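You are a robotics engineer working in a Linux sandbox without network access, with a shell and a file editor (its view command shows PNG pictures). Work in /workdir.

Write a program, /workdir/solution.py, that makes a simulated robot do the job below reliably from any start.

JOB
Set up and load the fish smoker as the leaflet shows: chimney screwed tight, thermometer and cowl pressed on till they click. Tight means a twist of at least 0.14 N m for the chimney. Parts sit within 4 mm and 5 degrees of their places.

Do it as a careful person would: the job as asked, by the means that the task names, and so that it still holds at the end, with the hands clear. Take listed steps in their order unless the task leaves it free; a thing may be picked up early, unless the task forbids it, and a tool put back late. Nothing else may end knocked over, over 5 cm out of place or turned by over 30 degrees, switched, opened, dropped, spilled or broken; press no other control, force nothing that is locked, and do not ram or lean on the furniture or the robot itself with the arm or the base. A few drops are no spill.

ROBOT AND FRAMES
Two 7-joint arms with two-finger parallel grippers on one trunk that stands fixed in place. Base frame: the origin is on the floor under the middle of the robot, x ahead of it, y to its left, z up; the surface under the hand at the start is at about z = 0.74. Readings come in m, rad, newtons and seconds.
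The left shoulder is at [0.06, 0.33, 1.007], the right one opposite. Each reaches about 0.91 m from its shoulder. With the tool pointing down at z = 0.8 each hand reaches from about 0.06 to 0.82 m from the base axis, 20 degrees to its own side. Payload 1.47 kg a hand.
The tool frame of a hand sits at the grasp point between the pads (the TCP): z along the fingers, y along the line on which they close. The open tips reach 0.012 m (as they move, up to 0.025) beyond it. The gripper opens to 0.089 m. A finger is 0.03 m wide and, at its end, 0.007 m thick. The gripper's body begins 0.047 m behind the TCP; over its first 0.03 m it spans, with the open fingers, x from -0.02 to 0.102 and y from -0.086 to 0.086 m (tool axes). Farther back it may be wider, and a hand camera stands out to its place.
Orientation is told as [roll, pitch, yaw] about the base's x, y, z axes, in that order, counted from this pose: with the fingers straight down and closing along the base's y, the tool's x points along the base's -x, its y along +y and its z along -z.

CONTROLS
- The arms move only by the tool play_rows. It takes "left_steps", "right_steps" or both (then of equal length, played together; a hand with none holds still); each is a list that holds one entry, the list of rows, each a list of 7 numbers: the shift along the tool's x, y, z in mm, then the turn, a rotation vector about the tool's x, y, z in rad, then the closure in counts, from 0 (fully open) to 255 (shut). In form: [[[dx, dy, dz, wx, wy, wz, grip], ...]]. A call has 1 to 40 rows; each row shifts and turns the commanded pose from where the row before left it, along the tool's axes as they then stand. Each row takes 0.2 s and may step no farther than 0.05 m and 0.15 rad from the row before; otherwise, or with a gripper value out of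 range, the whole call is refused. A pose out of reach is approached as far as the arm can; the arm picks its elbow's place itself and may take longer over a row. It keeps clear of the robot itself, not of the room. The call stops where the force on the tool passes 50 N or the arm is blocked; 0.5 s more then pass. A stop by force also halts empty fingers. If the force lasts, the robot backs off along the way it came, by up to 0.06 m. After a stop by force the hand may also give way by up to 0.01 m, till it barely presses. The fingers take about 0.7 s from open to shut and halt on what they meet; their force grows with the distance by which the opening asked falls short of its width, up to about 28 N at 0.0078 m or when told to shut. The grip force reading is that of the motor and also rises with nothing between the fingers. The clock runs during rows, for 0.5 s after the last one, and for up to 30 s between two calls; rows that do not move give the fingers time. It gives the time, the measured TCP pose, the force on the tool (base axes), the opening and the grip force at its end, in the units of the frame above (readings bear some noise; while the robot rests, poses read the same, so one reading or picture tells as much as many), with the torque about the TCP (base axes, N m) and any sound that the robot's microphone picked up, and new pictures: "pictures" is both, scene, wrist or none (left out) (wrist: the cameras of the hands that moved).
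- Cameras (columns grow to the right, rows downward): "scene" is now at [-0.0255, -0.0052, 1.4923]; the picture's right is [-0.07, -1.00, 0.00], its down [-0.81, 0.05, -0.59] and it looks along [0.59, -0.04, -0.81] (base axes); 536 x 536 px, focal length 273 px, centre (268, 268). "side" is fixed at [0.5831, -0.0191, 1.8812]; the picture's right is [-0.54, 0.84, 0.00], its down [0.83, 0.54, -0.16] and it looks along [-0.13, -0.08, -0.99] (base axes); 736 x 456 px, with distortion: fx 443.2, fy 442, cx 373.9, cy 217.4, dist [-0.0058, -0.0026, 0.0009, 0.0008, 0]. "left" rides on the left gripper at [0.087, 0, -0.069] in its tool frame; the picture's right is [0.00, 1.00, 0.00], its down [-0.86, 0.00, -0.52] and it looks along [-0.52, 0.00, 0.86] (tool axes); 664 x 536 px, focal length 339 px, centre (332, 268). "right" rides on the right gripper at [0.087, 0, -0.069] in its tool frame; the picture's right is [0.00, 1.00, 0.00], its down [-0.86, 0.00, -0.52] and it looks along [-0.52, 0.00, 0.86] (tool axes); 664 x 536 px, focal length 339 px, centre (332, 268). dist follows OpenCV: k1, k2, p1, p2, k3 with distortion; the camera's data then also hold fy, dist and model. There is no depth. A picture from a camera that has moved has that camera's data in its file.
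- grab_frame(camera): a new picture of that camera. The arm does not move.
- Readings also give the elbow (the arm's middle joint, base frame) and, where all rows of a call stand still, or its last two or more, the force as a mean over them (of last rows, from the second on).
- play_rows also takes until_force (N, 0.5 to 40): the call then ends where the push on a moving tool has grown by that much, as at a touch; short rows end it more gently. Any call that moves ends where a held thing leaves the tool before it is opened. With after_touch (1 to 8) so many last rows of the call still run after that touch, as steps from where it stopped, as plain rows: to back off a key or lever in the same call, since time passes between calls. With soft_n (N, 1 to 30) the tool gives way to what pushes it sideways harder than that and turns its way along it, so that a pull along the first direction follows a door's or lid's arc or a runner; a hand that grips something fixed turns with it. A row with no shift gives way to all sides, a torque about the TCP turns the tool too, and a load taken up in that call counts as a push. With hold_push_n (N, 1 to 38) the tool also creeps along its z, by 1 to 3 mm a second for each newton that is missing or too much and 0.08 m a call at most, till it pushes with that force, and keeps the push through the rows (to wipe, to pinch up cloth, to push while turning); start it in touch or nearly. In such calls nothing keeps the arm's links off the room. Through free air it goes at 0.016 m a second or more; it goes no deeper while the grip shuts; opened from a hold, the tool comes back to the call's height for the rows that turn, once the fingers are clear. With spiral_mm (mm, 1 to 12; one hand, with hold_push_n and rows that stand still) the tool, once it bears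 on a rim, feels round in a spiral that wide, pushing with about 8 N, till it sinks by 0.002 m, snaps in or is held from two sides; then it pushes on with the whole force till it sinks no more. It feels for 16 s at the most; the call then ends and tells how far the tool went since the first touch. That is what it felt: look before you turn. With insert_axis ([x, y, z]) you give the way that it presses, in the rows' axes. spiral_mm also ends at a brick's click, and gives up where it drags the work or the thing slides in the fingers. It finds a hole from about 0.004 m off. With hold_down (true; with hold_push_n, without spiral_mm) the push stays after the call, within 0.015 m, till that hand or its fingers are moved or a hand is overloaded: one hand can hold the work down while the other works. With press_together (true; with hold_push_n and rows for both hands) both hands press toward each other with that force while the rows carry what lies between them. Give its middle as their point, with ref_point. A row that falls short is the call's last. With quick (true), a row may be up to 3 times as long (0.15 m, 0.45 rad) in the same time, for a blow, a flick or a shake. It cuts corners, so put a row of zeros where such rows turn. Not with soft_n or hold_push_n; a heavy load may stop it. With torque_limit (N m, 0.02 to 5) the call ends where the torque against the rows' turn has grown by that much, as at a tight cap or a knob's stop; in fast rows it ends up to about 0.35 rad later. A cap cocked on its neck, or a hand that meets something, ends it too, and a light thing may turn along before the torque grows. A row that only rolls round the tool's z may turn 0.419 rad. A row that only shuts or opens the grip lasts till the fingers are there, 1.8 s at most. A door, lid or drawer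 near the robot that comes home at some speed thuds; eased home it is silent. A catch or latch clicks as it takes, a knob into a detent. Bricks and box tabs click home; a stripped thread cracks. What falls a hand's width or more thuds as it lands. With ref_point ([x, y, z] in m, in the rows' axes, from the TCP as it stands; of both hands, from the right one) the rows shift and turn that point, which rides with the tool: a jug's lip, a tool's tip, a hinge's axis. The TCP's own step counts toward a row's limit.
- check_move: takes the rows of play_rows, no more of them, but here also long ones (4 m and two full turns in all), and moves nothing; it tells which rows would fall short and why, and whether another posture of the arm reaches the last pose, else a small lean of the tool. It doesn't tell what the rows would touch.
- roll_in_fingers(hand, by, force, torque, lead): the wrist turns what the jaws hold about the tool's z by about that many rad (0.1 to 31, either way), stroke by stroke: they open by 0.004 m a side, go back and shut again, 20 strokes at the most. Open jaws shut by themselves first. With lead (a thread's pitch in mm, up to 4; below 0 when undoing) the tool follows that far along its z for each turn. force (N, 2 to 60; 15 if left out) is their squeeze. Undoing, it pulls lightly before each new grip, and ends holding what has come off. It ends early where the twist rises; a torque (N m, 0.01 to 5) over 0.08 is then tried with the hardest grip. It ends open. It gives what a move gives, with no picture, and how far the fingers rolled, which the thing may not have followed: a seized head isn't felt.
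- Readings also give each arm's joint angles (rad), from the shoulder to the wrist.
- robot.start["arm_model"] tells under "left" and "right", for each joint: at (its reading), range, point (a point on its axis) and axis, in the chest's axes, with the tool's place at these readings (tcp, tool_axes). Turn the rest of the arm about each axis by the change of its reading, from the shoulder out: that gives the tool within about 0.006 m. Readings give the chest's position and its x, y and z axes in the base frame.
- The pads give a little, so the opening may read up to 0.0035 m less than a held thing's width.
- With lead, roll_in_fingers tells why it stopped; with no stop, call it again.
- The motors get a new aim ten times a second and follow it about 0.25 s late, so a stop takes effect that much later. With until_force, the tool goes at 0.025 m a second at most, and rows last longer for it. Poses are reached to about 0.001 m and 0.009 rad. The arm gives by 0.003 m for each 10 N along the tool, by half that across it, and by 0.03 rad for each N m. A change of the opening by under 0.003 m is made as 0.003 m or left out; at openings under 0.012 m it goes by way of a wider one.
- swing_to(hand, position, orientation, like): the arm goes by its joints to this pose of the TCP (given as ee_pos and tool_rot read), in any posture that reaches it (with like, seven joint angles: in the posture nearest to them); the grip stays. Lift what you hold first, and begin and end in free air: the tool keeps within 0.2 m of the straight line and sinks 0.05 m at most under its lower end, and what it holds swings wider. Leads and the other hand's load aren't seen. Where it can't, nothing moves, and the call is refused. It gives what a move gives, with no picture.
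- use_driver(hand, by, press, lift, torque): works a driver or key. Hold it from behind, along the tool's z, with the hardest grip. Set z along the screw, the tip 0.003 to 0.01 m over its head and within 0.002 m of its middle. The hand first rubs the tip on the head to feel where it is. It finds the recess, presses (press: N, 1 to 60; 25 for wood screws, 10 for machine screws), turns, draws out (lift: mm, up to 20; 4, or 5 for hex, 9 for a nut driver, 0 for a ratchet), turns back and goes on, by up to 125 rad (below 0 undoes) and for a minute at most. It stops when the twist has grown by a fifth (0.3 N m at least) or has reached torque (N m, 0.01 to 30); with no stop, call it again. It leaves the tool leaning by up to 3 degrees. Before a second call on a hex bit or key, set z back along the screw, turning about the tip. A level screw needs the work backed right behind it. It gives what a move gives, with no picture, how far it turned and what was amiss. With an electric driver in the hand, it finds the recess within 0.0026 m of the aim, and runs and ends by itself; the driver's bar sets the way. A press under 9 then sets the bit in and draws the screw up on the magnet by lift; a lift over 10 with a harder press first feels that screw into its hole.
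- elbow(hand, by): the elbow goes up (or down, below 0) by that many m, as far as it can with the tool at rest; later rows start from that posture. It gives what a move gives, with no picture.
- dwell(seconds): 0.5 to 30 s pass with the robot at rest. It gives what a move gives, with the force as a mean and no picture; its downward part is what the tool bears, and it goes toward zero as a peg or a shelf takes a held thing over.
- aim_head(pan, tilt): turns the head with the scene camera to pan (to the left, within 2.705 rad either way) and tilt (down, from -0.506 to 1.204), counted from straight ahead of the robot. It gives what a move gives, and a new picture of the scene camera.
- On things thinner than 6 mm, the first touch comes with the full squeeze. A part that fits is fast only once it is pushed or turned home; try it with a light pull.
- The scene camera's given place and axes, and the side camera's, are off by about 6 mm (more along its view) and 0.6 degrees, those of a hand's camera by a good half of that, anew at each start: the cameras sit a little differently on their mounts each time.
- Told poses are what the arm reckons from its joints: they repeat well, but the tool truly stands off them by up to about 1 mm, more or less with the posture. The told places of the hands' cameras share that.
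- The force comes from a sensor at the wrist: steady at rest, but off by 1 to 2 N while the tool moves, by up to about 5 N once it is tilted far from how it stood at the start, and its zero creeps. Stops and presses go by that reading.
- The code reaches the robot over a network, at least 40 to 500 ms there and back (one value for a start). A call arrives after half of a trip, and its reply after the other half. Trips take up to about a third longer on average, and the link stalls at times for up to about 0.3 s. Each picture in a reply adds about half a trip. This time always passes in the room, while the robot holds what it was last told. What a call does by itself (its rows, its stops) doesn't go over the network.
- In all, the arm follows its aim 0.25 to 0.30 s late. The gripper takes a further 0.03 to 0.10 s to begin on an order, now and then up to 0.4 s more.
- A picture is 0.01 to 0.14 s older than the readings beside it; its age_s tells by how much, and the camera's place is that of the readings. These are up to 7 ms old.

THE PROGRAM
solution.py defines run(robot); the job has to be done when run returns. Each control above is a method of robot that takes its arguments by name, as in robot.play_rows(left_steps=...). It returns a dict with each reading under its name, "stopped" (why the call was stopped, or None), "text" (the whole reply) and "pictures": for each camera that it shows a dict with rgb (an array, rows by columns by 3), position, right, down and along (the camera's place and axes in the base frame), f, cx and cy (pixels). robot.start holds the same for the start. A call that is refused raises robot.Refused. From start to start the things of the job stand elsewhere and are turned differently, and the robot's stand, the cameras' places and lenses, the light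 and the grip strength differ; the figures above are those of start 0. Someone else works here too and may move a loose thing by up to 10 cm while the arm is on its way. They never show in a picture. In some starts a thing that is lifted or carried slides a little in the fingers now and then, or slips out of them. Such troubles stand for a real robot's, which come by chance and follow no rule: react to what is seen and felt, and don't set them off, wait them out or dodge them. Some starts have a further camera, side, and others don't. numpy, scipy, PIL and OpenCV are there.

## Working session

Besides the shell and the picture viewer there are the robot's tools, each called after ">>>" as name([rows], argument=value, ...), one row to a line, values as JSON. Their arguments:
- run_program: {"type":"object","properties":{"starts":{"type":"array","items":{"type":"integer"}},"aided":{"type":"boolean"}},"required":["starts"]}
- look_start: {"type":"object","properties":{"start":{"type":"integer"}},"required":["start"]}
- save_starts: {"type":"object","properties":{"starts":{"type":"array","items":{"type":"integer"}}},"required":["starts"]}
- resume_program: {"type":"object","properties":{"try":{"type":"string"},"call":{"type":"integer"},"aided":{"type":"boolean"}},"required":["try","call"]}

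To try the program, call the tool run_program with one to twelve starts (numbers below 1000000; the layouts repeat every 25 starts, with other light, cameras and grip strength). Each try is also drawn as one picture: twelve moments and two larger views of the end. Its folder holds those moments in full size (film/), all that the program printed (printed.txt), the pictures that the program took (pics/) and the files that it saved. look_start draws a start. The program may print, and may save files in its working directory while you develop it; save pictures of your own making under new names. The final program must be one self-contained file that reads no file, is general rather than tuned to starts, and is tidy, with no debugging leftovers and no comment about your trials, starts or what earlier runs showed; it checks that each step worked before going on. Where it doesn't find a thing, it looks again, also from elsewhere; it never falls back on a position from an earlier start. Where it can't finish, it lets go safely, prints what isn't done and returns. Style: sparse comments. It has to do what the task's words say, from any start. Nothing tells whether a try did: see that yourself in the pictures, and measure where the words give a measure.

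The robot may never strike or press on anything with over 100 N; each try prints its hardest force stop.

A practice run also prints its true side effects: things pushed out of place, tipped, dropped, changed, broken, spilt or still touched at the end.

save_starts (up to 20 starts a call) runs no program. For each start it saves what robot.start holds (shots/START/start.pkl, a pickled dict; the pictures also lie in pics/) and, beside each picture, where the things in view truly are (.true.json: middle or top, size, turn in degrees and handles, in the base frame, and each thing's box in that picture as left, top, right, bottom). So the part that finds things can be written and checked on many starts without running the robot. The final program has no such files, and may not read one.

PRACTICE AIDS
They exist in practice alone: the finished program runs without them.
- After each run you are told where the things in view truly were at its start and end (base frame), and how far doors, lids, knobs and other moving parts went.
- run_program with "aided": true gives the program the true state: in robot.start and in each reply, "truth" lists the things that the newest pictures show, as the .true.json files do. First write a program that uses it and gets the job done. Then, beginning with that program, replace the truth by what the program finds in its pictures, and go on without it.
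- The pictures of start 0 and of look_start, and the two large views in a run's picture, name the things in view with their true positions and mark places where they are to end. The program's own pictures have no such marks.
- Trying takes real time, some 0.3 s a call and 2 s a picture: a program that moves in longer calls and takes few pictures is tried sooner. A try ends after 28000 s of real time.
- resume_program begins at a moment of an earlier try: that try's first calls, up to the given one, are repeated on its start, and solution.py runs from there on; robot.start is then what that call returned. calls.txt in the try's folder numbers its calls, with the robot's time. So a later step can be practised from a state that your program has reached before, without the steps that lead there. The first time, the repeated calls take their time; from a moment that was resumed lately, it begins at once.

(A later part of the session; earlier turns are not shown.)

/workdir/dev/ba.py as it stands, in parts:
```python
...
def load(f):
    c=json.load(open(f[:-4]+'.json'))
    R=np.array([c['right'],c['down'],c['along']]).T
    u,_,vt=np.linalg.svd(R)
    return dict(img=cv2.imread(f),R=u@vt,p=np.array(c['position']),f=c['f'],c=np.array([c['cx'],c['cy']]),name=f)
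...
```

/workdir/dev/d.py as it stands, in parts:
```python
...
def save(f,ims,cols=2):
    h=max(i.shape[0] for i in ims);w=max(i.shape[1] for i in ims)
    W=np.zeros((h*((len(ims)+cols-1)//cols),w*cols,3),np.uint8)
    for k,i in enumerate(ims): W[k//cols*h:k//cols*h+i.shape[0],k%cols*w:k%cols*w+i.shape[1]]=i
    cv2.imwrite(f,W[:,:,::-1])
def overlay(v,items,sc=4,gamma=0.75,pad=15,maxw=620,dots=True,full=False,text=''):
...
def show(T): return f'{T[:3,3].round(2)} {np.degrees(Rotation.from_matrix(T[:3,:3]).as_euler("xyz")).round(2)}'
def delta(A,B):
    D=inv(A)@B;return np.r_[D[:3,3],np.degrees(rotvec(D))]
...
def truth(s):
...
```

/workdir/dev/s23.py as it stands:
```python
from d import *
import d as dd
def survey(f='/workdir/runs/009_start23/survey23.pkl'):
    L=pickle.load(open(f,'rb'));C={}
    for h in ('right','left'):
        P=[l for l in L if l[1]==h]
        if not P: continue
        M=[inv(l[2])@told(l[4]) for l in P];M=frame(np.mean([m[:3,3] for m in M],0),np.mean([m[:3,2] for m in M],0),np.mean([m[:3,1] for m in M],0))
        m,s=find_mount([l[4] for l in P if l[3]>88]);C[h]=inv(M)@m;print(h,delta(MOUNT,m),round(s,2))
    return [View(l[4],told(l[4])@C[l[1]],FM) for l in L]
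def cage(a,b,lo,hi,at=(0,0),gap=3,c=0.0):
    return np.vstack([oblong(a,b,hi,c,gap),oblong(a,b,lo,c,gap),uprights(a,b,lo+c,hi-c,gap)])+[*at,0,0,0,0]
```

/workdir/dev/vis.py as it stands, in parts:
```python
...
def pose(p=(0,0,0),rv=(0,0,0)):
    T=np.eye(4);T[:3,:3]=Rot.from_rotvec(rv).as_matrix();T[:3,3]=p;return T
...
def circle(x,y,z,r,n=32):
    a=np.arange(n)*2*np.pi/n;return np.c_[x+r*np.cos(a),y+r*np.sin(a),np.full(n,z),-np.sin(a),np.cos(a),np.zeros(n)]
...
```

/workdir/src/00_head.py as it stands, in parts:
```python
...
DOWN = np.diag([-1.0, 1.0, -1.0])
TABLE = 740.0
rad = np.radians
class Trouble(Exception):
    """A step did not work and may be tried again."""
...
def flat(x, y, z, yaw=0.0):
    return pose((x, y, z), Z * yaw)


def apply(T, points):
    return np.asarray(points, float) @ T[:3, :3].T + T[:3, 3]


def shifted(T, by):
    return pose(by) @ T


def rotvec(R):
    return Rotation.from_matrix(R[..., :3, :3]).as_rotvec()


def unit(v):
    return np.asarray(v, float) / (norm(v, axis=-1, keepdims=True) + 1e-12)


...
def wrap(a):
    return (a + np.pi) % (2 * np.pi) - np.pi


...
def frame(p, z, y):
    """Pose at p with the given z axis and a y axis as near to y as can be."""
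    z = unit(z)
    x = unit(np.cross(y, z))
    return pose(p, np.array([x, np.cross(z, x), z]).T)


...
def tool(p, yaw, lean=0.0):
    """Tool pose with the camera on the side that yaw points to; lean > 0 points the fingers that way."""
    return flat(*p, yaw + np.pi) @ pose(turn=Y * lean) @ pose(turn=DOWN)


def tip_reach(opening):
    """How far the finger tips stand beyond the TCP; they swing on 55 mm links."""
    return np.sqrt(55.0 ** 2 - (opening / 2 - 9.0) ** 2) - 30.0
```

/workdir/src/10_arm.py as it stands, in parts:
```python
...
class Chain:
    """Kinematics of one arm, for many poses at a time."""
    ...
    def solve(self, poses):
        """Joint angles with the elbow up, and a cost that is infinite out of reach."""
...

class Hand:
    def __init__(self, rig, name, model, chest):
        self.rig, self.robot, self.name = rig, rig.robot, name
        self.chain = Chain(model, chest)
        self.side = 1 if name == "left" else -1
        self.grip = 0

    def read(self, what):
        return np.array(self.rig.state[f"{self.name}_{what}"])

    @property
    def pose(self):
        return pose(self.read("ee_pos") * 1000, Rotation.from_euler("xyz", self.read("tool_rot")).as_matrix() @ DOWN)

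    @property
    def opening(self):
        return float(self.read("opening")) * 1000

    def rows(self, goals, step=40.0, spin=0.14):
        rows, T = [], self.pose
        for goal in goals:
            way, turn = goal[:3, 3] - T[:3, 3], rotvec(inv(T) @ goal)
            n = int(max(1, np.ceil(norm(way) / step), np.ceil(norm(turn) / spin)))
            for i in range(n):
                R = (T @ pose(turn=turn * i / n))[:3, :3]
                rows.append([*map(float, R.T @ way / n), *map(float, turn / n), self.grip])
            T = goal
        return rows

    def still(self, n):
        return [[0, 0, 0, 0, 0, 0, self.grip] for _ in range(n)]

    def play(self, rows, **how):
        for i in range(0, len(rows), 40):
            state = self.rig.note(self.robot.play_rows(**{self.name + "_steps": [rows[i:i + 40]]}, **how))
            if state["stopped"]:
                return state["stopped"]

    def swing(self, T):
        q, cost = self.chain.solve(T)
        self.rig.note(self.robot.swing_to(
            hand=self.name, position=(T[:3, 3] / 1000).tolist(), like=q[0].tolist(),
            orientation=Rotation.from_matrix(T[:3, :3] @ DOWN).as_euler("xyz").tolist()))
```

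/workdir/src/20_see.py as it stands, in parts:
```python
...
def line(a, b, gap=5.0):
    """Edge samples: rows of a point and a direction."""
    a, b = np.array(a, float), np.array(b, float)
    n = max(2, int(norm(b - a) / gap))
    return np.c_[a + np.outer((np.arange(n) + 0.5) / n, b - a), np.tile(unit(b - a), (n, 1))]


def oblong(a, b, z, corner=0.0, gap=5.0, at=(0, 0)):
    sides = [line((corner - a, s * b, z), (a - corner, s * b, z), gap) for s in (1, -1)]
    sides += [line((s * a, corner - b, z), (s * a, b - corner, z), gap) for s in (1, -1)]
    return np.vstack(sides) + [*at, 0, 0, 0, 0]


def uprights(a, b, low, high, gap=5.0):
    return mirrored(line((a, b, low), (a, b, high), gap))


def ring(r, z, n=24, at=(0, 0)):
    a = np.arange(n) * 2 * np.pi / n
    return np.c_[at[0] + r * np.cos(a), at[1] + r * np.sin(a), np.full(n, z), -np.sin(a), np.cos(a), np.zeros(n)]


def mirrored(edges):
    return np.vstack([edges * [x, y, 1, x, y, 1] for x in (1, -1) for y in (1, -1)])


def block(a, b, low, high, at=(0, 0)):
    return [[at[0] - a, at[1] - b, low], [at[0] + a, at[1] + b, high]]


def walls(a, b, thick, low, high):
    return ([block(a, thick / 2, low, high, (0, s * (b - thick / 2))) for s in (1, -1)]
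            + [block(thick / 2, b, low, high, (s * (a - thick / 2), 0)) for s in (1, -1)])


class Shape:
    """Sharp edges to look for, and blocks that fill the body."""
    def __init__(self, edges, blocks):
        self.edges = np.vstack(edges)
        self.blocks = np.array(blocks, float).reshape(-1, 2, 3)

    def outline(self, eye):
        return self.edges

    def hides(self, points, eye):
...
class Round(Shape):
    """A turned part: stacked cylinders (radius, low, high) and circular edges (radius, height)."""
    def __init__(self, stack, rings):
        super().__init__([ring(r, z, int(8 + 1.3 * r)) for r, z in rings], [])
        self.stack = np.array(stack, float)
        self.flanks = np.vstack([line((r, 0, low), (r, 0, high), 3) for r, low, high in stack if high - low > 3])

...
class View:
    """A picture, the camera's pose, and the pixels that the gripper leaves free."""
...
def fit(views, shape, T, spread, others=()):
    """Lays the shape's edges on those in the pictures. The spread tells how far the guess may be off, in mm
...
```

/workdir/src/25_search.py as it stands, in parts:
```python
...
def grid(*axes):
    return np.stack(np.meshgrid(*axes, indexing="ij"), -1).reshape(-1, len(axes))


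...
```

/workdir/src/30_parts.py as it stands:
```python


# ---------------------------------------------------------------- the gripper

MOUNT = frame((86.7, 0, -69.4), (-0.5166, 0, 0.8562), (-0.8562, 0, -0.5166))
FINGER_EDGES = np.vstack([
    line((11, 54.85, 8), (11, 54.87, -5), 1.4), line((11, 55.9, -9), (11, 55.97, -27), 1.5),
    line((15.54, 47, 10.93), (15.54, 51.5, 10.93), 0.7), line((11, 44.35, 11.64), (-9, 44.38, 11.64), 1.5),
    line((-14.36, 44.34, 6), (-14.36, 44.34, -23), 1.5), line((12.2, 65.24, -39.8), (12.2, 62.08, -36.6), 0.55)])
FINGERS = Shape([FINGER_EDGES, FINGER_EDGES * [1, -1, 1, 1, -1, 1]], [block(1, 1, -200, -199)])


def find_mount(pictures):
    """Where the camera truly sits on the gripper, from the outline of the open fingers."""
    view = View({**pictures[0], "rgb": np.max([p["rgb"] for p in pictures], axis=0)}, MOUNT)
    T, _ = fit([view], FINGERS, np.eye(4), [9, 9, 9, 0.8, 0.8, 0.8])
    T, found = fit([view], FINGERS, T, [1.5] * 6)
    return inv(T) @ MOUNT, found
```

```bash
cd /workdir; git init -q 2>/dev/null; mv src/30_parts.py src/30_gripper.py; cat > src/40_parts.py <<'E'


# ---------------------------------------------------------------- the parts

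def corners(a, b):
    return [(x * a, y * b) for x in (1, -1) for y in (1, -1)]


def rod_shape(fish):
    return Shape([oblong(2.75, 10.7, 22.5, 0.5, 2), uprights(2.75, 10.7, 5, 21, 3),
                  mirrored(line((2.5, 12, 2.5), (2.5, 19, 2.5), 2)), mirrored(line((2.5, 57, 2.5), (2.5, 66, 2.5), 2)),
                  mirrored(line((0, 67, 2.5), (2.2, 67, 2.5))), *[oblong(5, 1.2, 5, 0.2, 2, (0, y)) for y in (55, -55)]],
                 [block(2.5, 67, -2.5, 2.5), block(2.75, 10.7, 0, 22.7), *fish,
                  *[block(5, 1.2, -5, 5, (0, y)) for y in (55, -55)]])


BOX = Shape([oblong(119, 79, 54.7, 2), oblong(107, 67, 45, 2, 8),
             *[oblong(30.3, 35.3, 14.7, 1, 4, (x, 0)) for x in (31, -31)],
             mirrored(np.vstack([line((63, 36, 37.4), (75, 36, 37.4), 3), line((62, 37, 37.4), (62, 50, 37.4), 3),
                                 line((65, 56.2, 47), (80, 56.2, 47), 3), line((81, 40, 47), (81, 55, 47), 3)]))],
            [*walls(119, 79, 3, 0, 54.7), *walls(119, 79, 12, 0, 45), block(119, 79, 0, 7),
             *[block(9.5, 10.1, 0, 37.4, at) for at in corners(71.5, 46.1)]])
PAN = Shape([oblong(24.8, 29.7, 22, 4, 2.5), oblong(24.8, 29.7, 0.5, 4, 5)], [block(24.8, 29.7, 0, 22)])
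PLATE = Shape([oblong(74.8, 49.7, 8.4, 3, 4), oblong(19.8, 2.85, 25.5, 0.5, 2), uprights(19.8, 2.85, 8, 25, 3)],
              [block(74.8, 49.7, 0, 3), *walls(74.8, 49.7, 1, 0, 8.4), block(19.8, 2.85, 0, 25.5)])
SLOTS = (-80, -48, -16, 16, 48, 80)
CHAMBER = Shape([oblong(113, 73, 135, 1, 4), oblong(110, 70, 135, 1, 8), uprights(113, 73, 12, 133, 8),
                 *[line((x + 6, y, 110), (x + 26, y, 110), 4) for x in SLOTS[:-1] for y in (58.3, -58.3)]],
                [*walls(113, 73, 3, 0, 135), *[block(110, 2.35, 89, 99, (0, y)) for y in (60.65, -60.65)],
                 *[block(7.5, 29.5, 100, 114, (x, 0)) for x in (120.5, -120.5)]])
SPRATS = rod_shape([block(8, 15, -82, 6, (0, y)) for y in (32, -32)])
SALMON = rod_shape([block(7, 13, -75, 5, (0, y)) for y in (34, -34)])
HOOKS = (np.arange(6) - 2.5) * 41
STAND = Shape([*[line((-124, y, 103.6), (124, y, 103.6)) for y in (58, 63, -58, -63)],
               oblong(140, 165, 12.3, 12, 8, (0, -85))],
              [*[block(124.6, 2.5, 84, 98, (0, y)) for y in (60.5, -60.5)],
               *[block(3, 6, 0, 98, at) for at in corners(121.6, 60.5)],
               *(np.array(walls(140, 165, 6, 0, 12.3)) - 85 * Y), block(140, 165, 0, 4, (0, -85))])
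PORT, COLLAR = (-64, 0), (66, 0)
LID = Shape([oblong(115, 75, 8.6, 2), oblong(8.7, 34.5, 38.5, 2, 3), ring(8, 21, 20, PORT), ring(3.8, 20, 12, PORT),
             ring(13, 18, 30, COLLAR), ring(10.5, 18, 24, COLLAR)],
            [block(115, 75, 0, 8.6), block(8.7, 34.5, 24, 39), block(7, 7, 0, 21, PORT), block(10, 10, 0, 17, COLLAR)])
BOARD = Shape([oblong(100, 30, 12, 3), ring(9, 46, 20, (-68, 0))], [block(100, 30, 0, 12), block(9, 9, 0, 46, (-68, 0))])
CHIMNEY = Round([(16.8, -26, -10), (14, -10, 12), (18, 12, 16), (14, 16, 26)],
                [(16.8, -26), (16.8, -10), (18, 12), (18, 16), (14, 26), (10, 26), (13.5, -26)])
THERMOMETER = Round([(19, 8, 22), (2, -22, 8)], [(17.3, 8), (19, 10), (19, 22), (2, -22)])
COWL = Round([(18.7, -14.5, -2), (12, -2, 4), (21, 4, 7), (12, 7, 10), (4, 10, 13)],
             [(18.7, -14.5), (18.7, -2), (21, 4), (21, 7)])
E
cd dev; cat > t1.py <<'E'
from s23 import *
V=survey();t=truth(23)
def T0(n,i=0,z=None):
    u=t[n][i];return flat(u['centre'][0]*1000,u['centre'][1]*1000,z if z else u['foot_top_z'][0]*1000,rad(u['yaw']))
ims=[]
sp=[6,6,3,1,1,3]
for name,S,T,vs,spr in [('box',BOX,T0('fire box'),[0,3,5],sp),('lid',LID,T0('smoker lid'),[13,16,11],sp),('ch',CHAMBER,T0('smoke chamber'),[13,16,17],sp),
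  ('plate',PLATE,T0('drip plate'),[30,35,37],[5,5,3,3,3,3]),('pan',PAN,T0('wood chip pan'),[35,40,41],sp),('rod',SPRATS,T0('sprat rod',2,840.5),[27,30,31],[3,3,2,1,1,2]),
  ('stand',STAND,T0('rod stand')@pose((0,85,0)),[27,30,31],sp),('board',BOARD,flat(318,-93,740,rad(-100)),[3,40,42],[15,15,3,1,1,8])]:
    Tm,s=fit([V[i] for i in vs],S,T,spr);Tm,s=fit([V[i] for i in vs],S,Tm,np.array(spr)/2);print(name,show(Tm),round(s,2))
    for i in vs:
        U,s=fit([V[i]],S,T,np.array(spr)*[1,1,0.3,0.3,0.3,1]);print('   ',i,delta(Tm,U),round(s,2))
    ims+=[overlay(V[i],[(S,Tm)],maxw=400) for i in vs[:2]]
save('/tmp/a.png',ims,4)
E
python t1.py
```

```text
right [-0.87  1.02 -1.06  0.03 -0.19  0.2 ] 0.85
left [ 1.85  0.29 -5.2  -0.25  0.29  0.27] 0.88
box [500.52 -89.19 739.54] [  0.18  -0.07 -94.69] 0.64
    0 [-0.24  0.28  0.38 -0.14  0.28  0.04] 0.77
    3 [ 0.92 -0.37 -0.01 -0.24  0.13 -0.07] 0.71
    5 [ 0.28 -0.02  0.13  0.    0.03 -0.04] 0.75
lid [ 365.57 -400.14  743.59] [ -0.3    0.06 -95.23] 0.52
    13 [-1.19  2.16  1.04 -1.91 -0.06  0.18] 0.54
    16 [ 0.2  -0.12 -0.45  0.09 -0.24 -0.01] 0.61
    11 [-0.03  0.25 -0.68  0.44  0.36 -0.04] 0.59
ch [ 536.98 -415.18  743.57] [  0.     0.08 -95.2 ] 0.63
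    13 [-0.52  0.38  0.26  0.18  0.06 -0.02] 0.64
    16 [ 0.76 -0.27 -0.12 -0.09 -0.07 -0.1 ] 0.65
    17 [ 0.25  0.3   0.14  0.11 -0.09 -0.02] 0.71
plate [349.29 224.33 751.67] [-0.23  1.3  20.8 ] 0.75
    30 [ 3.9   0.47  0.07  1.16  0.51 -0.55] 0.77
    35 [ 0.32  0.1  -0.48 -0.03 -0.99 -0.29] 0.82
    37 [ 0.57  2.39 -1.86  0.66 -0.6  -0.4 ] 0.84
pan [337.04 115.54 743.86] [  0.47  -0.63 -86.31] 0.72
    35 [ 0.11 -1.54 -1.54 -0.52  0.54 -0.15] 0.75
    40 [-0.36  0.15 -2.51 -0.36  0.73  0.11] 0.86
    41 [ 0.58 -0.78  0.78 -0.06  1.16 -0.07] 0.81
rod [537.35 229.61 839.37] [  0.71   0.47 -86.27] 0.56
    27 [ 0.82 -0.3   1.69 -0.75 -1.07  0.31] 0.61
    30 [-1.2  -0.54  1.36 -1.38 -0.18 -0.77] 0.65
    31 [-0.04  1.34  0.36 -1.03 -0.52  0.68] 0.52
stand [538.48 209.69 740.25] [  0.15   0.06 -86.18] 0.5
    27 [-4.21  1.09 -0.15 -0.09 -0.08 -0.02] 0.62
    30 [ 0.7   0.35 -0.67 -0.02  0.17  0.08] 0.64
    31 [-0.01 -0.38 -0.37 -0.07 -0.09  0.03] 0.67
board [316.65 -95.32 741.05] [  2.51  -1.52 -99.88] 0.48
    3 [-1.36 -2.32 -2.5  -1.88  1.74 -0.31] 0.69
    40 [ 0.95 -0.41 -2.8  -2.24  1.37 -0.07] 0.75
    42 [-0.45 -0.61 -1.5  -1.66  0.99  0.41] 0.7
```

View /tmp/a.png

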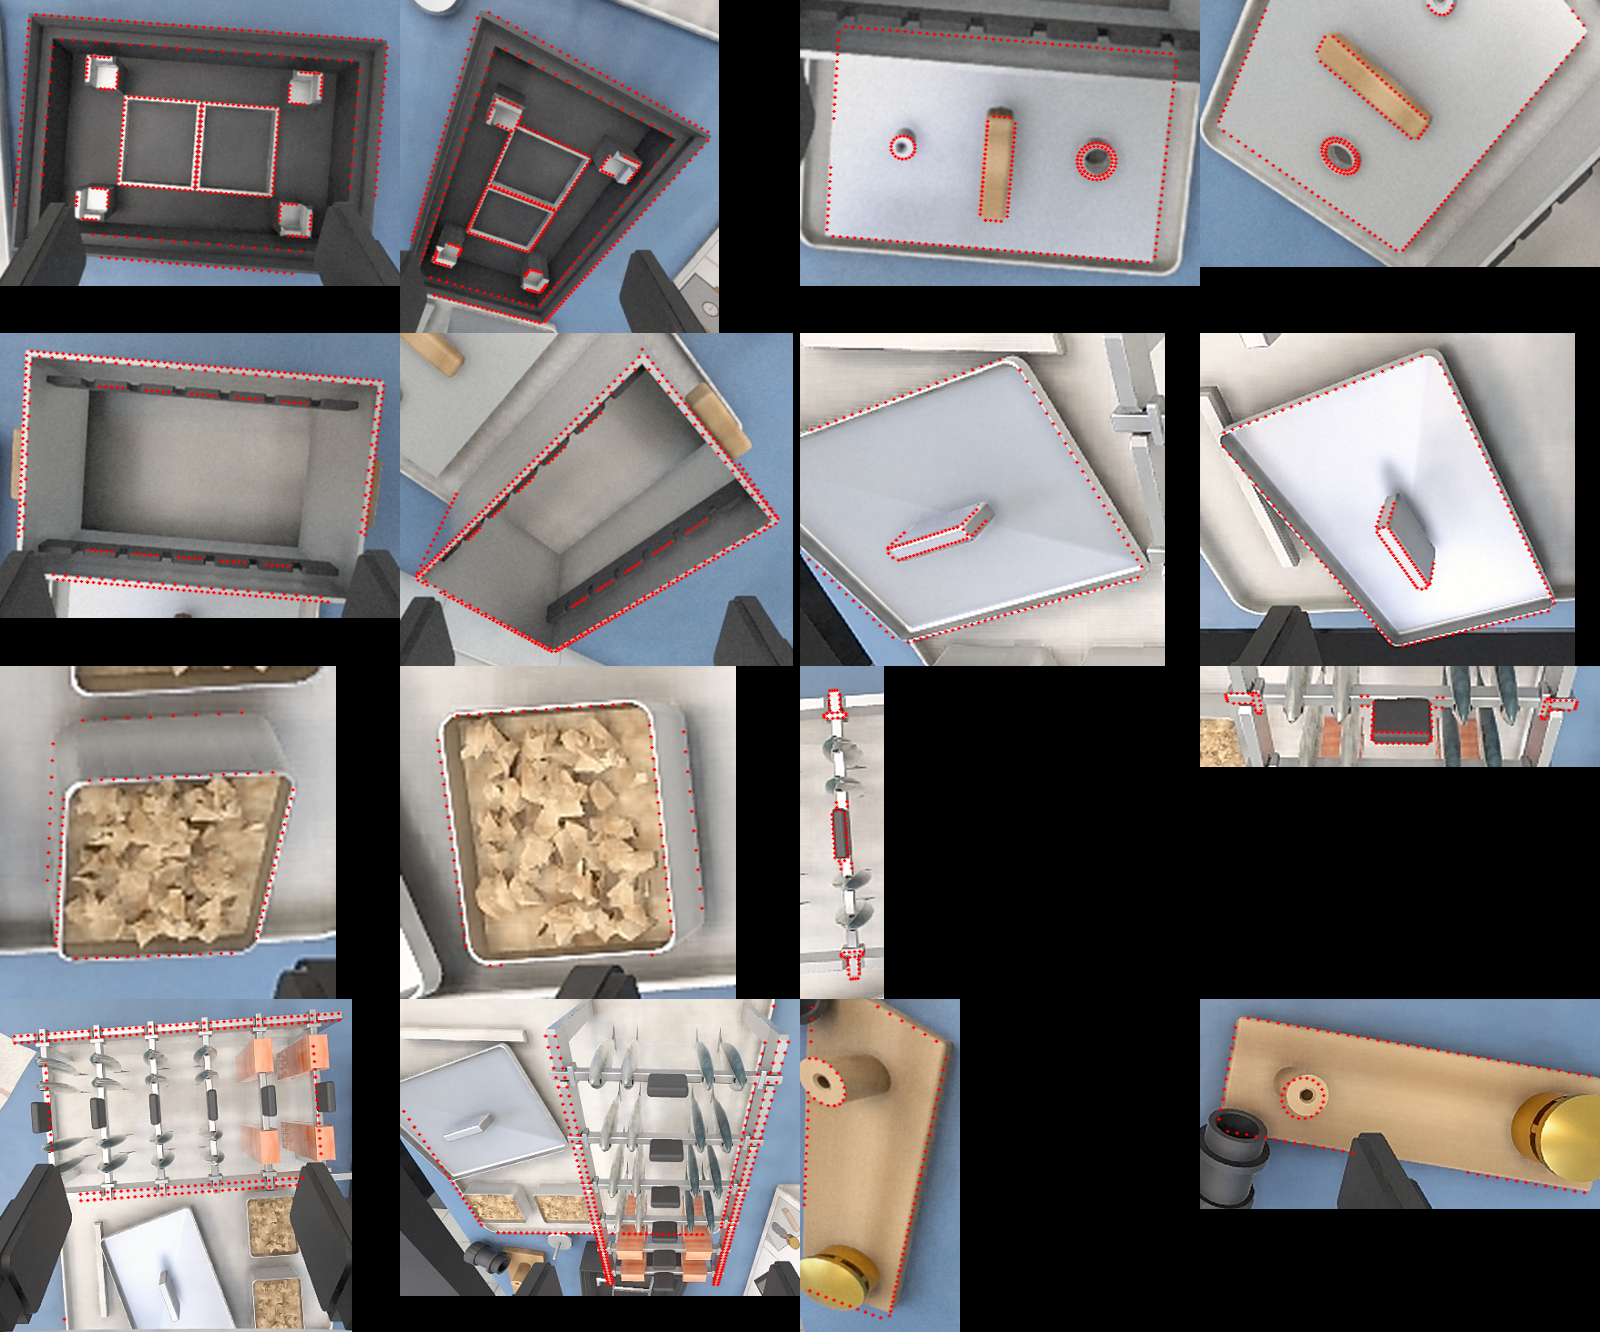

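```bash
cd /workdir; cat >> src/30_gripper.py <<'E'



def gripper_balls(opening):
    """Balls (x, y, z, radius) that fill the gripper and the wrist."""
    y, z = opening / 2, tip_reach(opening)
    elbow = np.array([np.interp(opening, (5, 36, 89), v) for v in ((47, 60, 78), (-40, -50, -68))])
    heel = np.array([y + 27, z - 60])
    finger = [(x, y + 4, z - 4, 4) for x in (-12.5, -6, 0, 6, 12.5)]
    finger += [(x, y + 5.5, z - back, 5.5) for x in (-11, 0, 11) for back in (12, 20, 28, 36)]
    finger += [(x, *at, 8) for x in (-8, 8) for at in ((y + 11, z - 48), heel, (heel + elbow) / 2, elbow)]
    body = [(0, side, -72, 24) for side in (-28, 0, 28)] + [(4, side, -100, 32) for side in (-24, 24)]
    body += [(0, 0, -back, r) for back, r in ((135, 46), (170, 42), (205, 45), (247, 56))]
    body += [(-44, side, -back, 17) for side in (-8, 8) for back in (98, 116)] + [(93, 0, -86, 24), (62, 0, -110, 16)]
    return np.vstack([finger, np.array(finger) * [1, -1, 1, 1], body])


class Balls(Shape):
    def __init__(self, balls):
        self.balls = balls

    def hides(self, points, eye):
        way = (eye - points)[:, None]
        out = self.balls[:, :3] - points[:, None]
        t = np.clip((out * way).sum(2) / (way * way).sum(2), 0, 1)
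        return (norm(out - t[..., None] * way, axis=2) < self.balls[:, 3] + 1).any(1)

    def distance(self, points):
        return (norm(points[..., None, :] - self.balls[:, :3], axis=-1) - self.balls[:, 3]).min(-1)


def free_pixels(picture, mount, opening):
    free = np.ones(picture["rgb"].shape[:2], np.uint8)
    balls = gripper_balls(opening)[:50]
    for (x, y, z), r in zip(apply(inv(mount), balls[:, :3]), balls[:, 3]):
        if z > 2 * r:
            middle = (int(picture["cx"] + picture["f"] * x / z), int(picture["cy"] + picture["f"] * y / z))
            cv2.circle(free, middle, int(picture["f"] * (r + 2) * norm((x, y, z)) / z ** 2), 0, -1)
    free[-20:] = 0
    return free


def clearance(poses, balls, things):
    """For each pose, how far the balls stay from the table and the things (shape, pose)."""
    poses = np.array(poses).reshape(-1, 4, 4)
    points = np.einsum("nij,bj->nbi", poses[:, :3, :3], balls[:, :3]) + poses[:, None, :3, 3]
    room = points[..., 2] - TABLE
    for shape, T in things:
        local = apply(inv(T), points)
        near = norm(np.maximum(np.maximum(shape.bounds[0] - local, local - shape.bounds[1]), 0), axis=2) < balls[:, 3] + 25
        room[near] = np.minimum(room[near], shape.distance(local[near]))
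    return (room - balls[:, 3]).min(1)
E
python - <<'E'
import re
p='/workdir/src/20_see.py';s=open(p).read()
s=s.replace("""        self.blocks = np.array(blocks, float).reshape(-1, 2, 3)
""","""        self.blocks = np.array(blocks, float)
        self.bounds = self.blocks[:, 0].min(0), self.blocks[:, 1].max(0)
""")
s=s.replace("for r, z in rings], [])","for r, z in rings], [block(r, r, *z) for r, *z in stack])")
s=s.replace("""    def outline(self, eye):
        return self.edges
""","""    def skin(self):
        \"\"\"Points on the edges of the blocks, as balls without size.\"\"\"
        points = np.vstack([grid(*[np.linspace(a, b, 2 + int((b - a) / 30)) for a, b in box.T]) for box in self.blocks])
        return np.c_[points, np.zeros(len(points))]

    def outline(self, eye):
        return self.edges
""")
open(p,'w').write(s)
p='/workdir/src/30_gripper.py';s=open(p).read()
s=s.replace("""        self.balls = balls
""","""        self.balls = balls
        self.bounds = (balls[:, :3] - balls[:, 3:]).min(0), (balls[:, :3] + balls[:, 3:]).max(0)
""").replace("\n\n\n\ndef gripper_balls","\n\n\ndef gripper_balls")
open(p,'w').write(s)
p='/workdir/src/40_parts.py';s=open(p).read()
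s=s.replace("PAN = Shape([oblong(24.8, 29.7, 22, 4, 2.5), oblong(24.8, 29.7, 0.5, 4, 5)], [block(24.8, 29.7, 0, 22)])","PAN = Shape([oblong(24.8, 29.7, 22, 4, 3), oblong(23.8, 28.7, 22, 4, 3), oblong(24.8, 29.7, 0.5, 4, 6)],\n            [block(24.8, 29.7, 0, 22)])")
open(p,'w').write(s)
E
cat >> src/40_parts.py <<'E'


class Grip:
    """A tool pose in a part's frame. The pads' middle line meets the point `at`, `bite` from their tips."""

    def __init__(self, at, yaw, lean, width, bite, floor=-np.inf, cost=0.0):
        T = tool(at, rad(yaw), rad(lean))
        T[2, 3] = max(at[2], floor + bite * np.cos(rad(lean)) + 16 * abs(np.sin(rad(lean))))
        self.pose = T @ pose(Z * (bite - tip_reach(width)))
        self.width, self.cost = width, cost


def grips(at, yaws, leans, *shape, cost=0.0, **limits):
    return [Grip(at, yaw, lean, *shape, cost=cost + abs(lean) / 60 + (lean < 0) / 2, **limits) for yaw in yaws for lean in leans]


AROUND, LEANS = range(0, 360, 15), (0, 15, 30, 45, 55, -15, -30)
PAN_GRIPS = (grips((0, 0, 17), (0, 180), LEANS[:3], 59.4, 6, floor=9.5)
             + grips((0, 0, 17), (90, 270), LEANS[:3], 49.6, 6, floor=9.5))
PLATE_GRIPS = grips((0, 0, 17), (0, 180), LEANS, 5.7, 9, floor=6)
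CHAMBER_GRIPS = [g for y in (71.5, -71.5) for g in grips((0, y, 125), (0, 180), LEANS[:3], 3, 10, floor=114)]
ROD_GRIPS = grips((0, 0, 16.5), (90, 270), LEANS, 5.5, 7.5)
LID_GRIPS = grips((0, 0, 31), (90, 270), LEANS, 17.4, 12, floor=13)
CHIMNEY_GRIPS = grips((0, 0, 21), AROUND, (0,), 28, 4)
THERMOMETER_GRIPS = grips((0, 0, 15), AROUND, (0, 15, 30, 45, 60, -15, -30, -45), 38, 7)
COWL_GRIPS = grips((0, 0, 5.5), AROUND, (0, 15, 30, -15), 42, 10)
FROM_BELOW = [side * lean for side in (1, -1) for lean in range(60, 181, 15)]
CHIMNEY_HOLDS = [Grip((0, 0, -18), yaw, lean, 33.6, 10) for yaw in AROUND for lean in FROM_BELOW]
THERMOMETER_HOLDS = [Grip((0, 0, z), yaw, lean, 4, 9, cost=-z / 20) for yaw in AROUND for lean in FROM_BELOW for z in (-8, -14)]
COWL_HOLDS = [Grip((0, 0, -12), yaw, lean, 37.4, 7) for yaw in AROUND for lean in FROM_BELOW]


class Part:
    """A thing of the job. Its pose is kept relative to what carries it: a hand, another part, or the table."""

    def __init__(self, name, shape, grips=(), holds=(), turns=2):
        self.name, self.shape, self.grips, self.holds = name, shape, grips, holds
        self.round = isinstance(shape, Round)
        self.turns = [flat(0, 0, 0, 2 * np.pi * i / turns) for i in range(turns)]
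        self.on = self.local = None

    @property
    def pose(self):
        return self.local if self.on is None else self.on.pose @ self.local

    def set(self, T, on):
        self.on, self.local = on, T if on is None else inv(on.pose) @ T
E
cd dev; cat > t1.py <<'E'
from s23 import *
L=pickle.load(open(glob.glob('/workdir/runs/*/grip.pkl')[-1],'rb'))
print([(l[0],l[1],round(l[3])) for l in L])
ims=[]
for l in L:
    if l[0] in('cal','close'):
        im=l[4]['rgb'].copy();m=free_pixels(l[4],MOUNT,l[3]);im[m==0,0]=np.minimum(255,im[m==0,0].astype(int)+90);ims.append(im)
save('/tmp/a.png',ims,3)
E
python t1.py
```

```text
[('cal', 'left', 89), ('cal', 'right', 89), ('g0_0', 'left', 89), ('g0_150', 'left', 89), ('g0_240', 'left', 89), ('g90_0', 'left', 89), ('g90_240', 'left', 89), ('front', 'left', 89), ('close', 'left', 51)]
```

View /tmp/a.png

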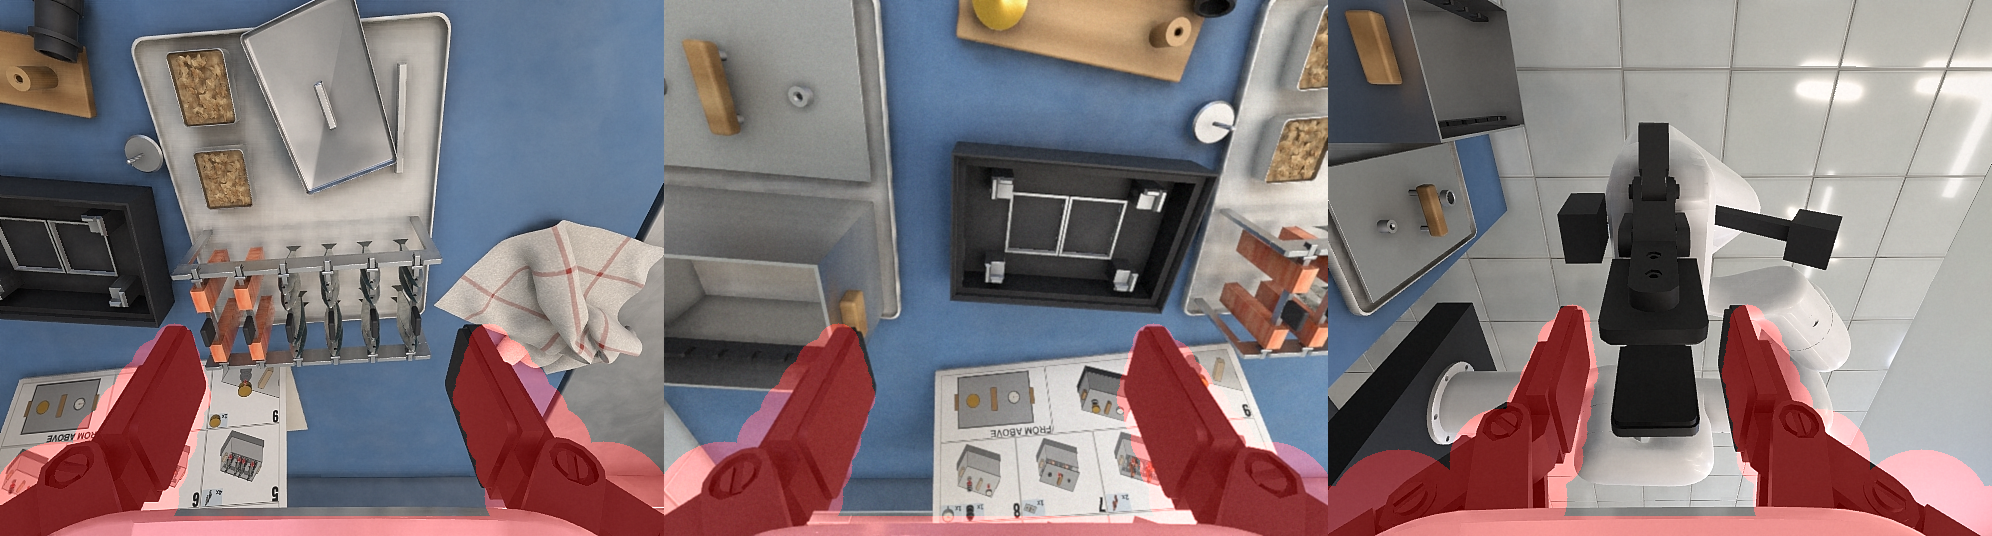

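```bash
cd /workdir; sed -i 's/free\[-20:\] = 0/free[-36:] = 0/' src/30_gripper.py
git mv -k src/10_arm.py src/35_arm.py 2>/dev/null || mv src/10_arm.py src/35_arm.py; ls src
python - <<'E'
p='/workdir/src/35_arm.py';s=open(p).read()
i=s.index("class Hand:")
s=s[:i]+'''class Hand:
    def __init__(self, robot, state, name):
        self.robot, self.state, self.name = robot, state, name
        chest = pose(np.array(state["chest position"]) * 1000, np.array(state["chest axes"]).T)
        self.chain = Chain(state["arm_model"][name], chest)
        self.side = 1 if name == "left" else -1
        self.rest = tool((300, self.side * 440, 1080), 0)
        self.grip, self.mount, self.load = 0, MOUNT, None

    def read(self, what):
        return np.array(self.state[f"{self.name}_{what}"])

    @property
    def pose(self):
        return pose(self.read("ee_pos") * 1000, Rotation.from_euler("xyz", self.read("tool_rot")).as_matrix() @ DOWN)

    @property
    def opening(self):
        return float(self.read("opening")) * 1000

    def call(self, control, **arguments):
        self.state.update(getattr(self.robot, control)(**arguments))
        return self.state["stopped"]

    def rows(self, goals, step=40.0, spin=0.14):
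        rows, T = [], self.pose
        for goal in goals:
            way, turn = goal[:3, 3] - T[:3, 3], rotvec(inv(T) @ goal)
            n = int(max(1, np.ceil(norm(way) / step), np.ceil(norm(turn) / spin)))
            for i in range(n):
                R = (T @ pose(turn=turn * i / n))[:3, :3]
                rows.append([*map(float, R.T @ way / n), *map(float, turn / n), self.grip])
            T = goal
        return rows

    def still(self, n):
        return [[0, 0, 0, 0, 0, 0, self.grip] for _ in range(n)]

    def play(self, rows, **how):
        for i in range(0, len(rows), 40):
            if self.call("play_rows", pictures="none", **{self.name + "_steps": [rows[i:i + 40]]}, **how):
                return self.state["stopped"]

    def move(self, *goals, step=40.0):
        stopped = self.play(self.rows(goals, step) + self.still(2))
        if stopped or norm(self.pose[:3, 3] - goals[-1][:3, 3]) > 5:
            raise Trouble(f"the {self.name} hand was held up: {stopped or 'out of reach'}")

    def feel(self, goal, force, step):
        """Goes toward the goal till it touches something; gives the way that is left."""
        self.play(self.rows([goal], step) + self.still(1), until_force=force)
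        return norm(goal[:3, 3] - self.pose[:3, 3])

    def open(self, width):
        self.grip = int(np.clip((88.9 - width) / 0.35, 0, 255))
        self.play(self.still(3))

    def shut(self):
        self.grip = 255
        self.play(self.still(4))

    def swing(self, T):
        self.call("swing_to", hand=self.name, position=(T[:3, 3] / 1000).tolist(), like=self.chain.solve(T)[0][0].tolist(),
                  orientation=Rotation.from_matrix(T[:3, :3] @ DOWN).as_euler("xyz").tolist())

    def picture(self):
        return self.robot.grab_frame(camera=self.name)["pictures"][self.name], self.pose

    def view(self, picture, T):
        return View(picture, T @ self.mount, free_pixels(picture, self.mount, self.opening))

    def look(self):
        return self.view(*self.picture())
'''
open(p,'w').write(s)
E
cat > src/60_plan.py <<'E'


# ---------------------------------------------------------------- planning

HOVER, GAP, RELEASE = 65.0, 5.0, 3.0


def backed(poses, by):
    return poses @ pose(-Z * by)


def sweep(a, b, long_way, bend):
    """Poses from a to b, turning about the vertical the short or the long way, on a path bent aside."""
    whole = Rotation.from_matrix(b[:3, :3] @ a[:3, :3].T)
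    spin = wrap(2 * np.arctan2(*whole.as_quat()[2:]))
    tilt = (Rotation.from_rotvec(-spin * Z) * whole).as_rotvec()
    spin -= long_way * np.copysign(2 * np.pi, spin)
    way = b[:3, 3] - a[:3, 3]
    n = 2 + int(max((norm(way) + 2 * norm(bend)) / 35, np.hypot(spin, norm(tilt)) / 0.135))
    return np.array([pose(a[:3, 3] + s * way + np.sin(np.pi * s) * bend, s * spin * Z) @ pose(turn=s * tilt)
                     @ pose(turn=a[:3, :3]) for s in np.linspace(0, 1, n)])


def route(chain, start, goal, balls, things):
    """The lowest clear way: straight up, across, straight down."""
    inward = unit((chain.shoulder - (start[:3, 3] + goal[:3, 3]) / 2) * [1, 1, 0])
    for bend, long_way in itertools.product((0, 70, 150), (False, True)):
        for level in np.arange(min(start[2, 3], goal[2, 3]), 1200, 15):
            a, b = [shifted(T, Z * max(0, level - T[2, 3])) for T in (start, goal)]
            path = sweep(a, b, long_way, bend * inward)
            if clearance(path, balls, things).min() > 10:
                if np.isfinite(chain.solve(path[1:])[1]).all():
                    return [*path, goal]
                break
    return None


def rate(chain, poses, widths, things, rise):
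    """The cost of gripping or letting go at each pose, infinite where it is blocked or out of reach."""
    cost = np.zeros(len(poses))
    for width in set(widths):
        mine = np.array(widths) == width
        room = np.min([clearance(backed(poses[mine], by), gripper_balls(width), things) for by in (0, 15, 35, HOVER)], 0)
        cost[mine] = np.where(room > 0, 5 / (np.maximum(room, 0) + 1.5), np.inf)
    for variant in (poses, backed(poses, HOVER), shifted(poses, Z * rise)):
        free = np.isfinite(cost)
        if free.any():
            cost[free] += chain.solve(variant[free])[1] / 2
    return cost
E
cd dev; cat > world.py <<'E'
from d import *
def from_truth(t):
    """name -> list of poses in my object frames"""
    out={}
    for n,l in t.items():
        for u in l:
            c=np.array(u['centre'])*1000;y=rad(u['yaw']);z=u['foot_top_z'][0]*1000
            if n in('thermometer','chimney','chimney cowl'):
                a=rad(u['tilt']);T=pose(c,Z*y)@pose(turn=Y*a)
            elif 'rod' in n and n!='rod stand': T=flat(c[0],c[1],840.5,y)
            elif n=='drip plate': T=flat(c[0],c[1],c[2]-13,y)
            else: T=flat(c[0],c[1],z,y)
            out.setdefault(n,[]).append(T)
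    return out
E
python - <<'E'
from d import *
for s in range(25):
    t=truth(s)
    f=lambda n:' '.join(f"{int(u['centre'][0]*1000)},{int(u['centre'][1]*1000)},y{int(u['yaw'])}"+(f",t{u['tilt']}" if u['tilt'] else '') for u in t.get(n,[]))
    print(s,'P',f('wood chip pan'),'| Pl',f('drip plate'),len(t['sprat rod']),len(t['salmon rod']))
E
```

```text
00_head.py
20_see.py
25_search.py
30_gripper.py
35_arm.py
40_parts.py
0 P 407,116,y-89 489,118,y-89 | Pl 417,320,y142 4 2
1 P 472,38,y-94 553,33,y-94 | Pl 523,170,y-94 4 2
2 P 446,18,y-87 531,39,y97 | Pl 471,180,y-105,t1 4 2
3 P 485,17,y-89 567,18,y-89 | Pl 496,237,y180 4 2
4 P 456,170,y-88 542,192,y52 | Pl 491,364,y167 4 2
5 P 503,193,y-91 585,191,y-91 | Pl 546,342,y54,t1 4 2
6 P 383,80,y-88 465,83,y-88 | Pl 400,213,y30,t1 4 2
7 P 515,76,y-88 607,68,y104 | Pl 508,263,y4 4 2
8 P 513,165,y166 588,168,y-174 | Pl 515,346,y-79 4 2
9 P 433,141,y-94 515,113,y62 | Pl 484,273,y-94 4 2
10 P 397,123,y-90 489,142,y90 | Pl 433,294,y-105,t1 4 2
11 P 399,69,y5 477,90,y-92 | Pl 409,203,y-6,t1 4 2
12 P 410,101,y2 480,74,y-89 | Pl 395,223,y6,t1 4 2
13 P 483,165,y-89 565,167,y-89 | Pl 466,329,y86 4 2
14 P 488,60,y-91 569,59,y-91 | Pl 496,199,y104,t1 4 2
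15 P 507,66,y-89 589,67,y-89 | Pl 524,295,y-74,t8 4 2
16 P 466,23,y-93 548,18,y-93 | Pl 526,162,y-90,t1 4 2
17 P 491,68,y-89 573,70,y-89 | Pl 498,218,y133,t1 4 2
18 P 517,32,y-88 599,34,y-88 | Pl 526,152,y2,t1 4 2
19 P 480,74,y-89 562,75,y-89 | Pl 534,241,y96,t1 4 2
20 P 480,118,y-90 562,118,y-90 | Pl 513,295,y-65,t1 4 2
21 P 395,68,y-93 470,58,y-172 | Pl 430,280,y37 4 2
22 P 431,186,y-94 512,180,y-94 | Pl 477,301,y-13,t6 4 2
23 P 336,116,y-86 418,121,y-86 | Pl 349,225,y21,t1 4 2
24 P 449,152,y7 523,177,y-90 | Pl 469,349,y-146,t2 4 2
```

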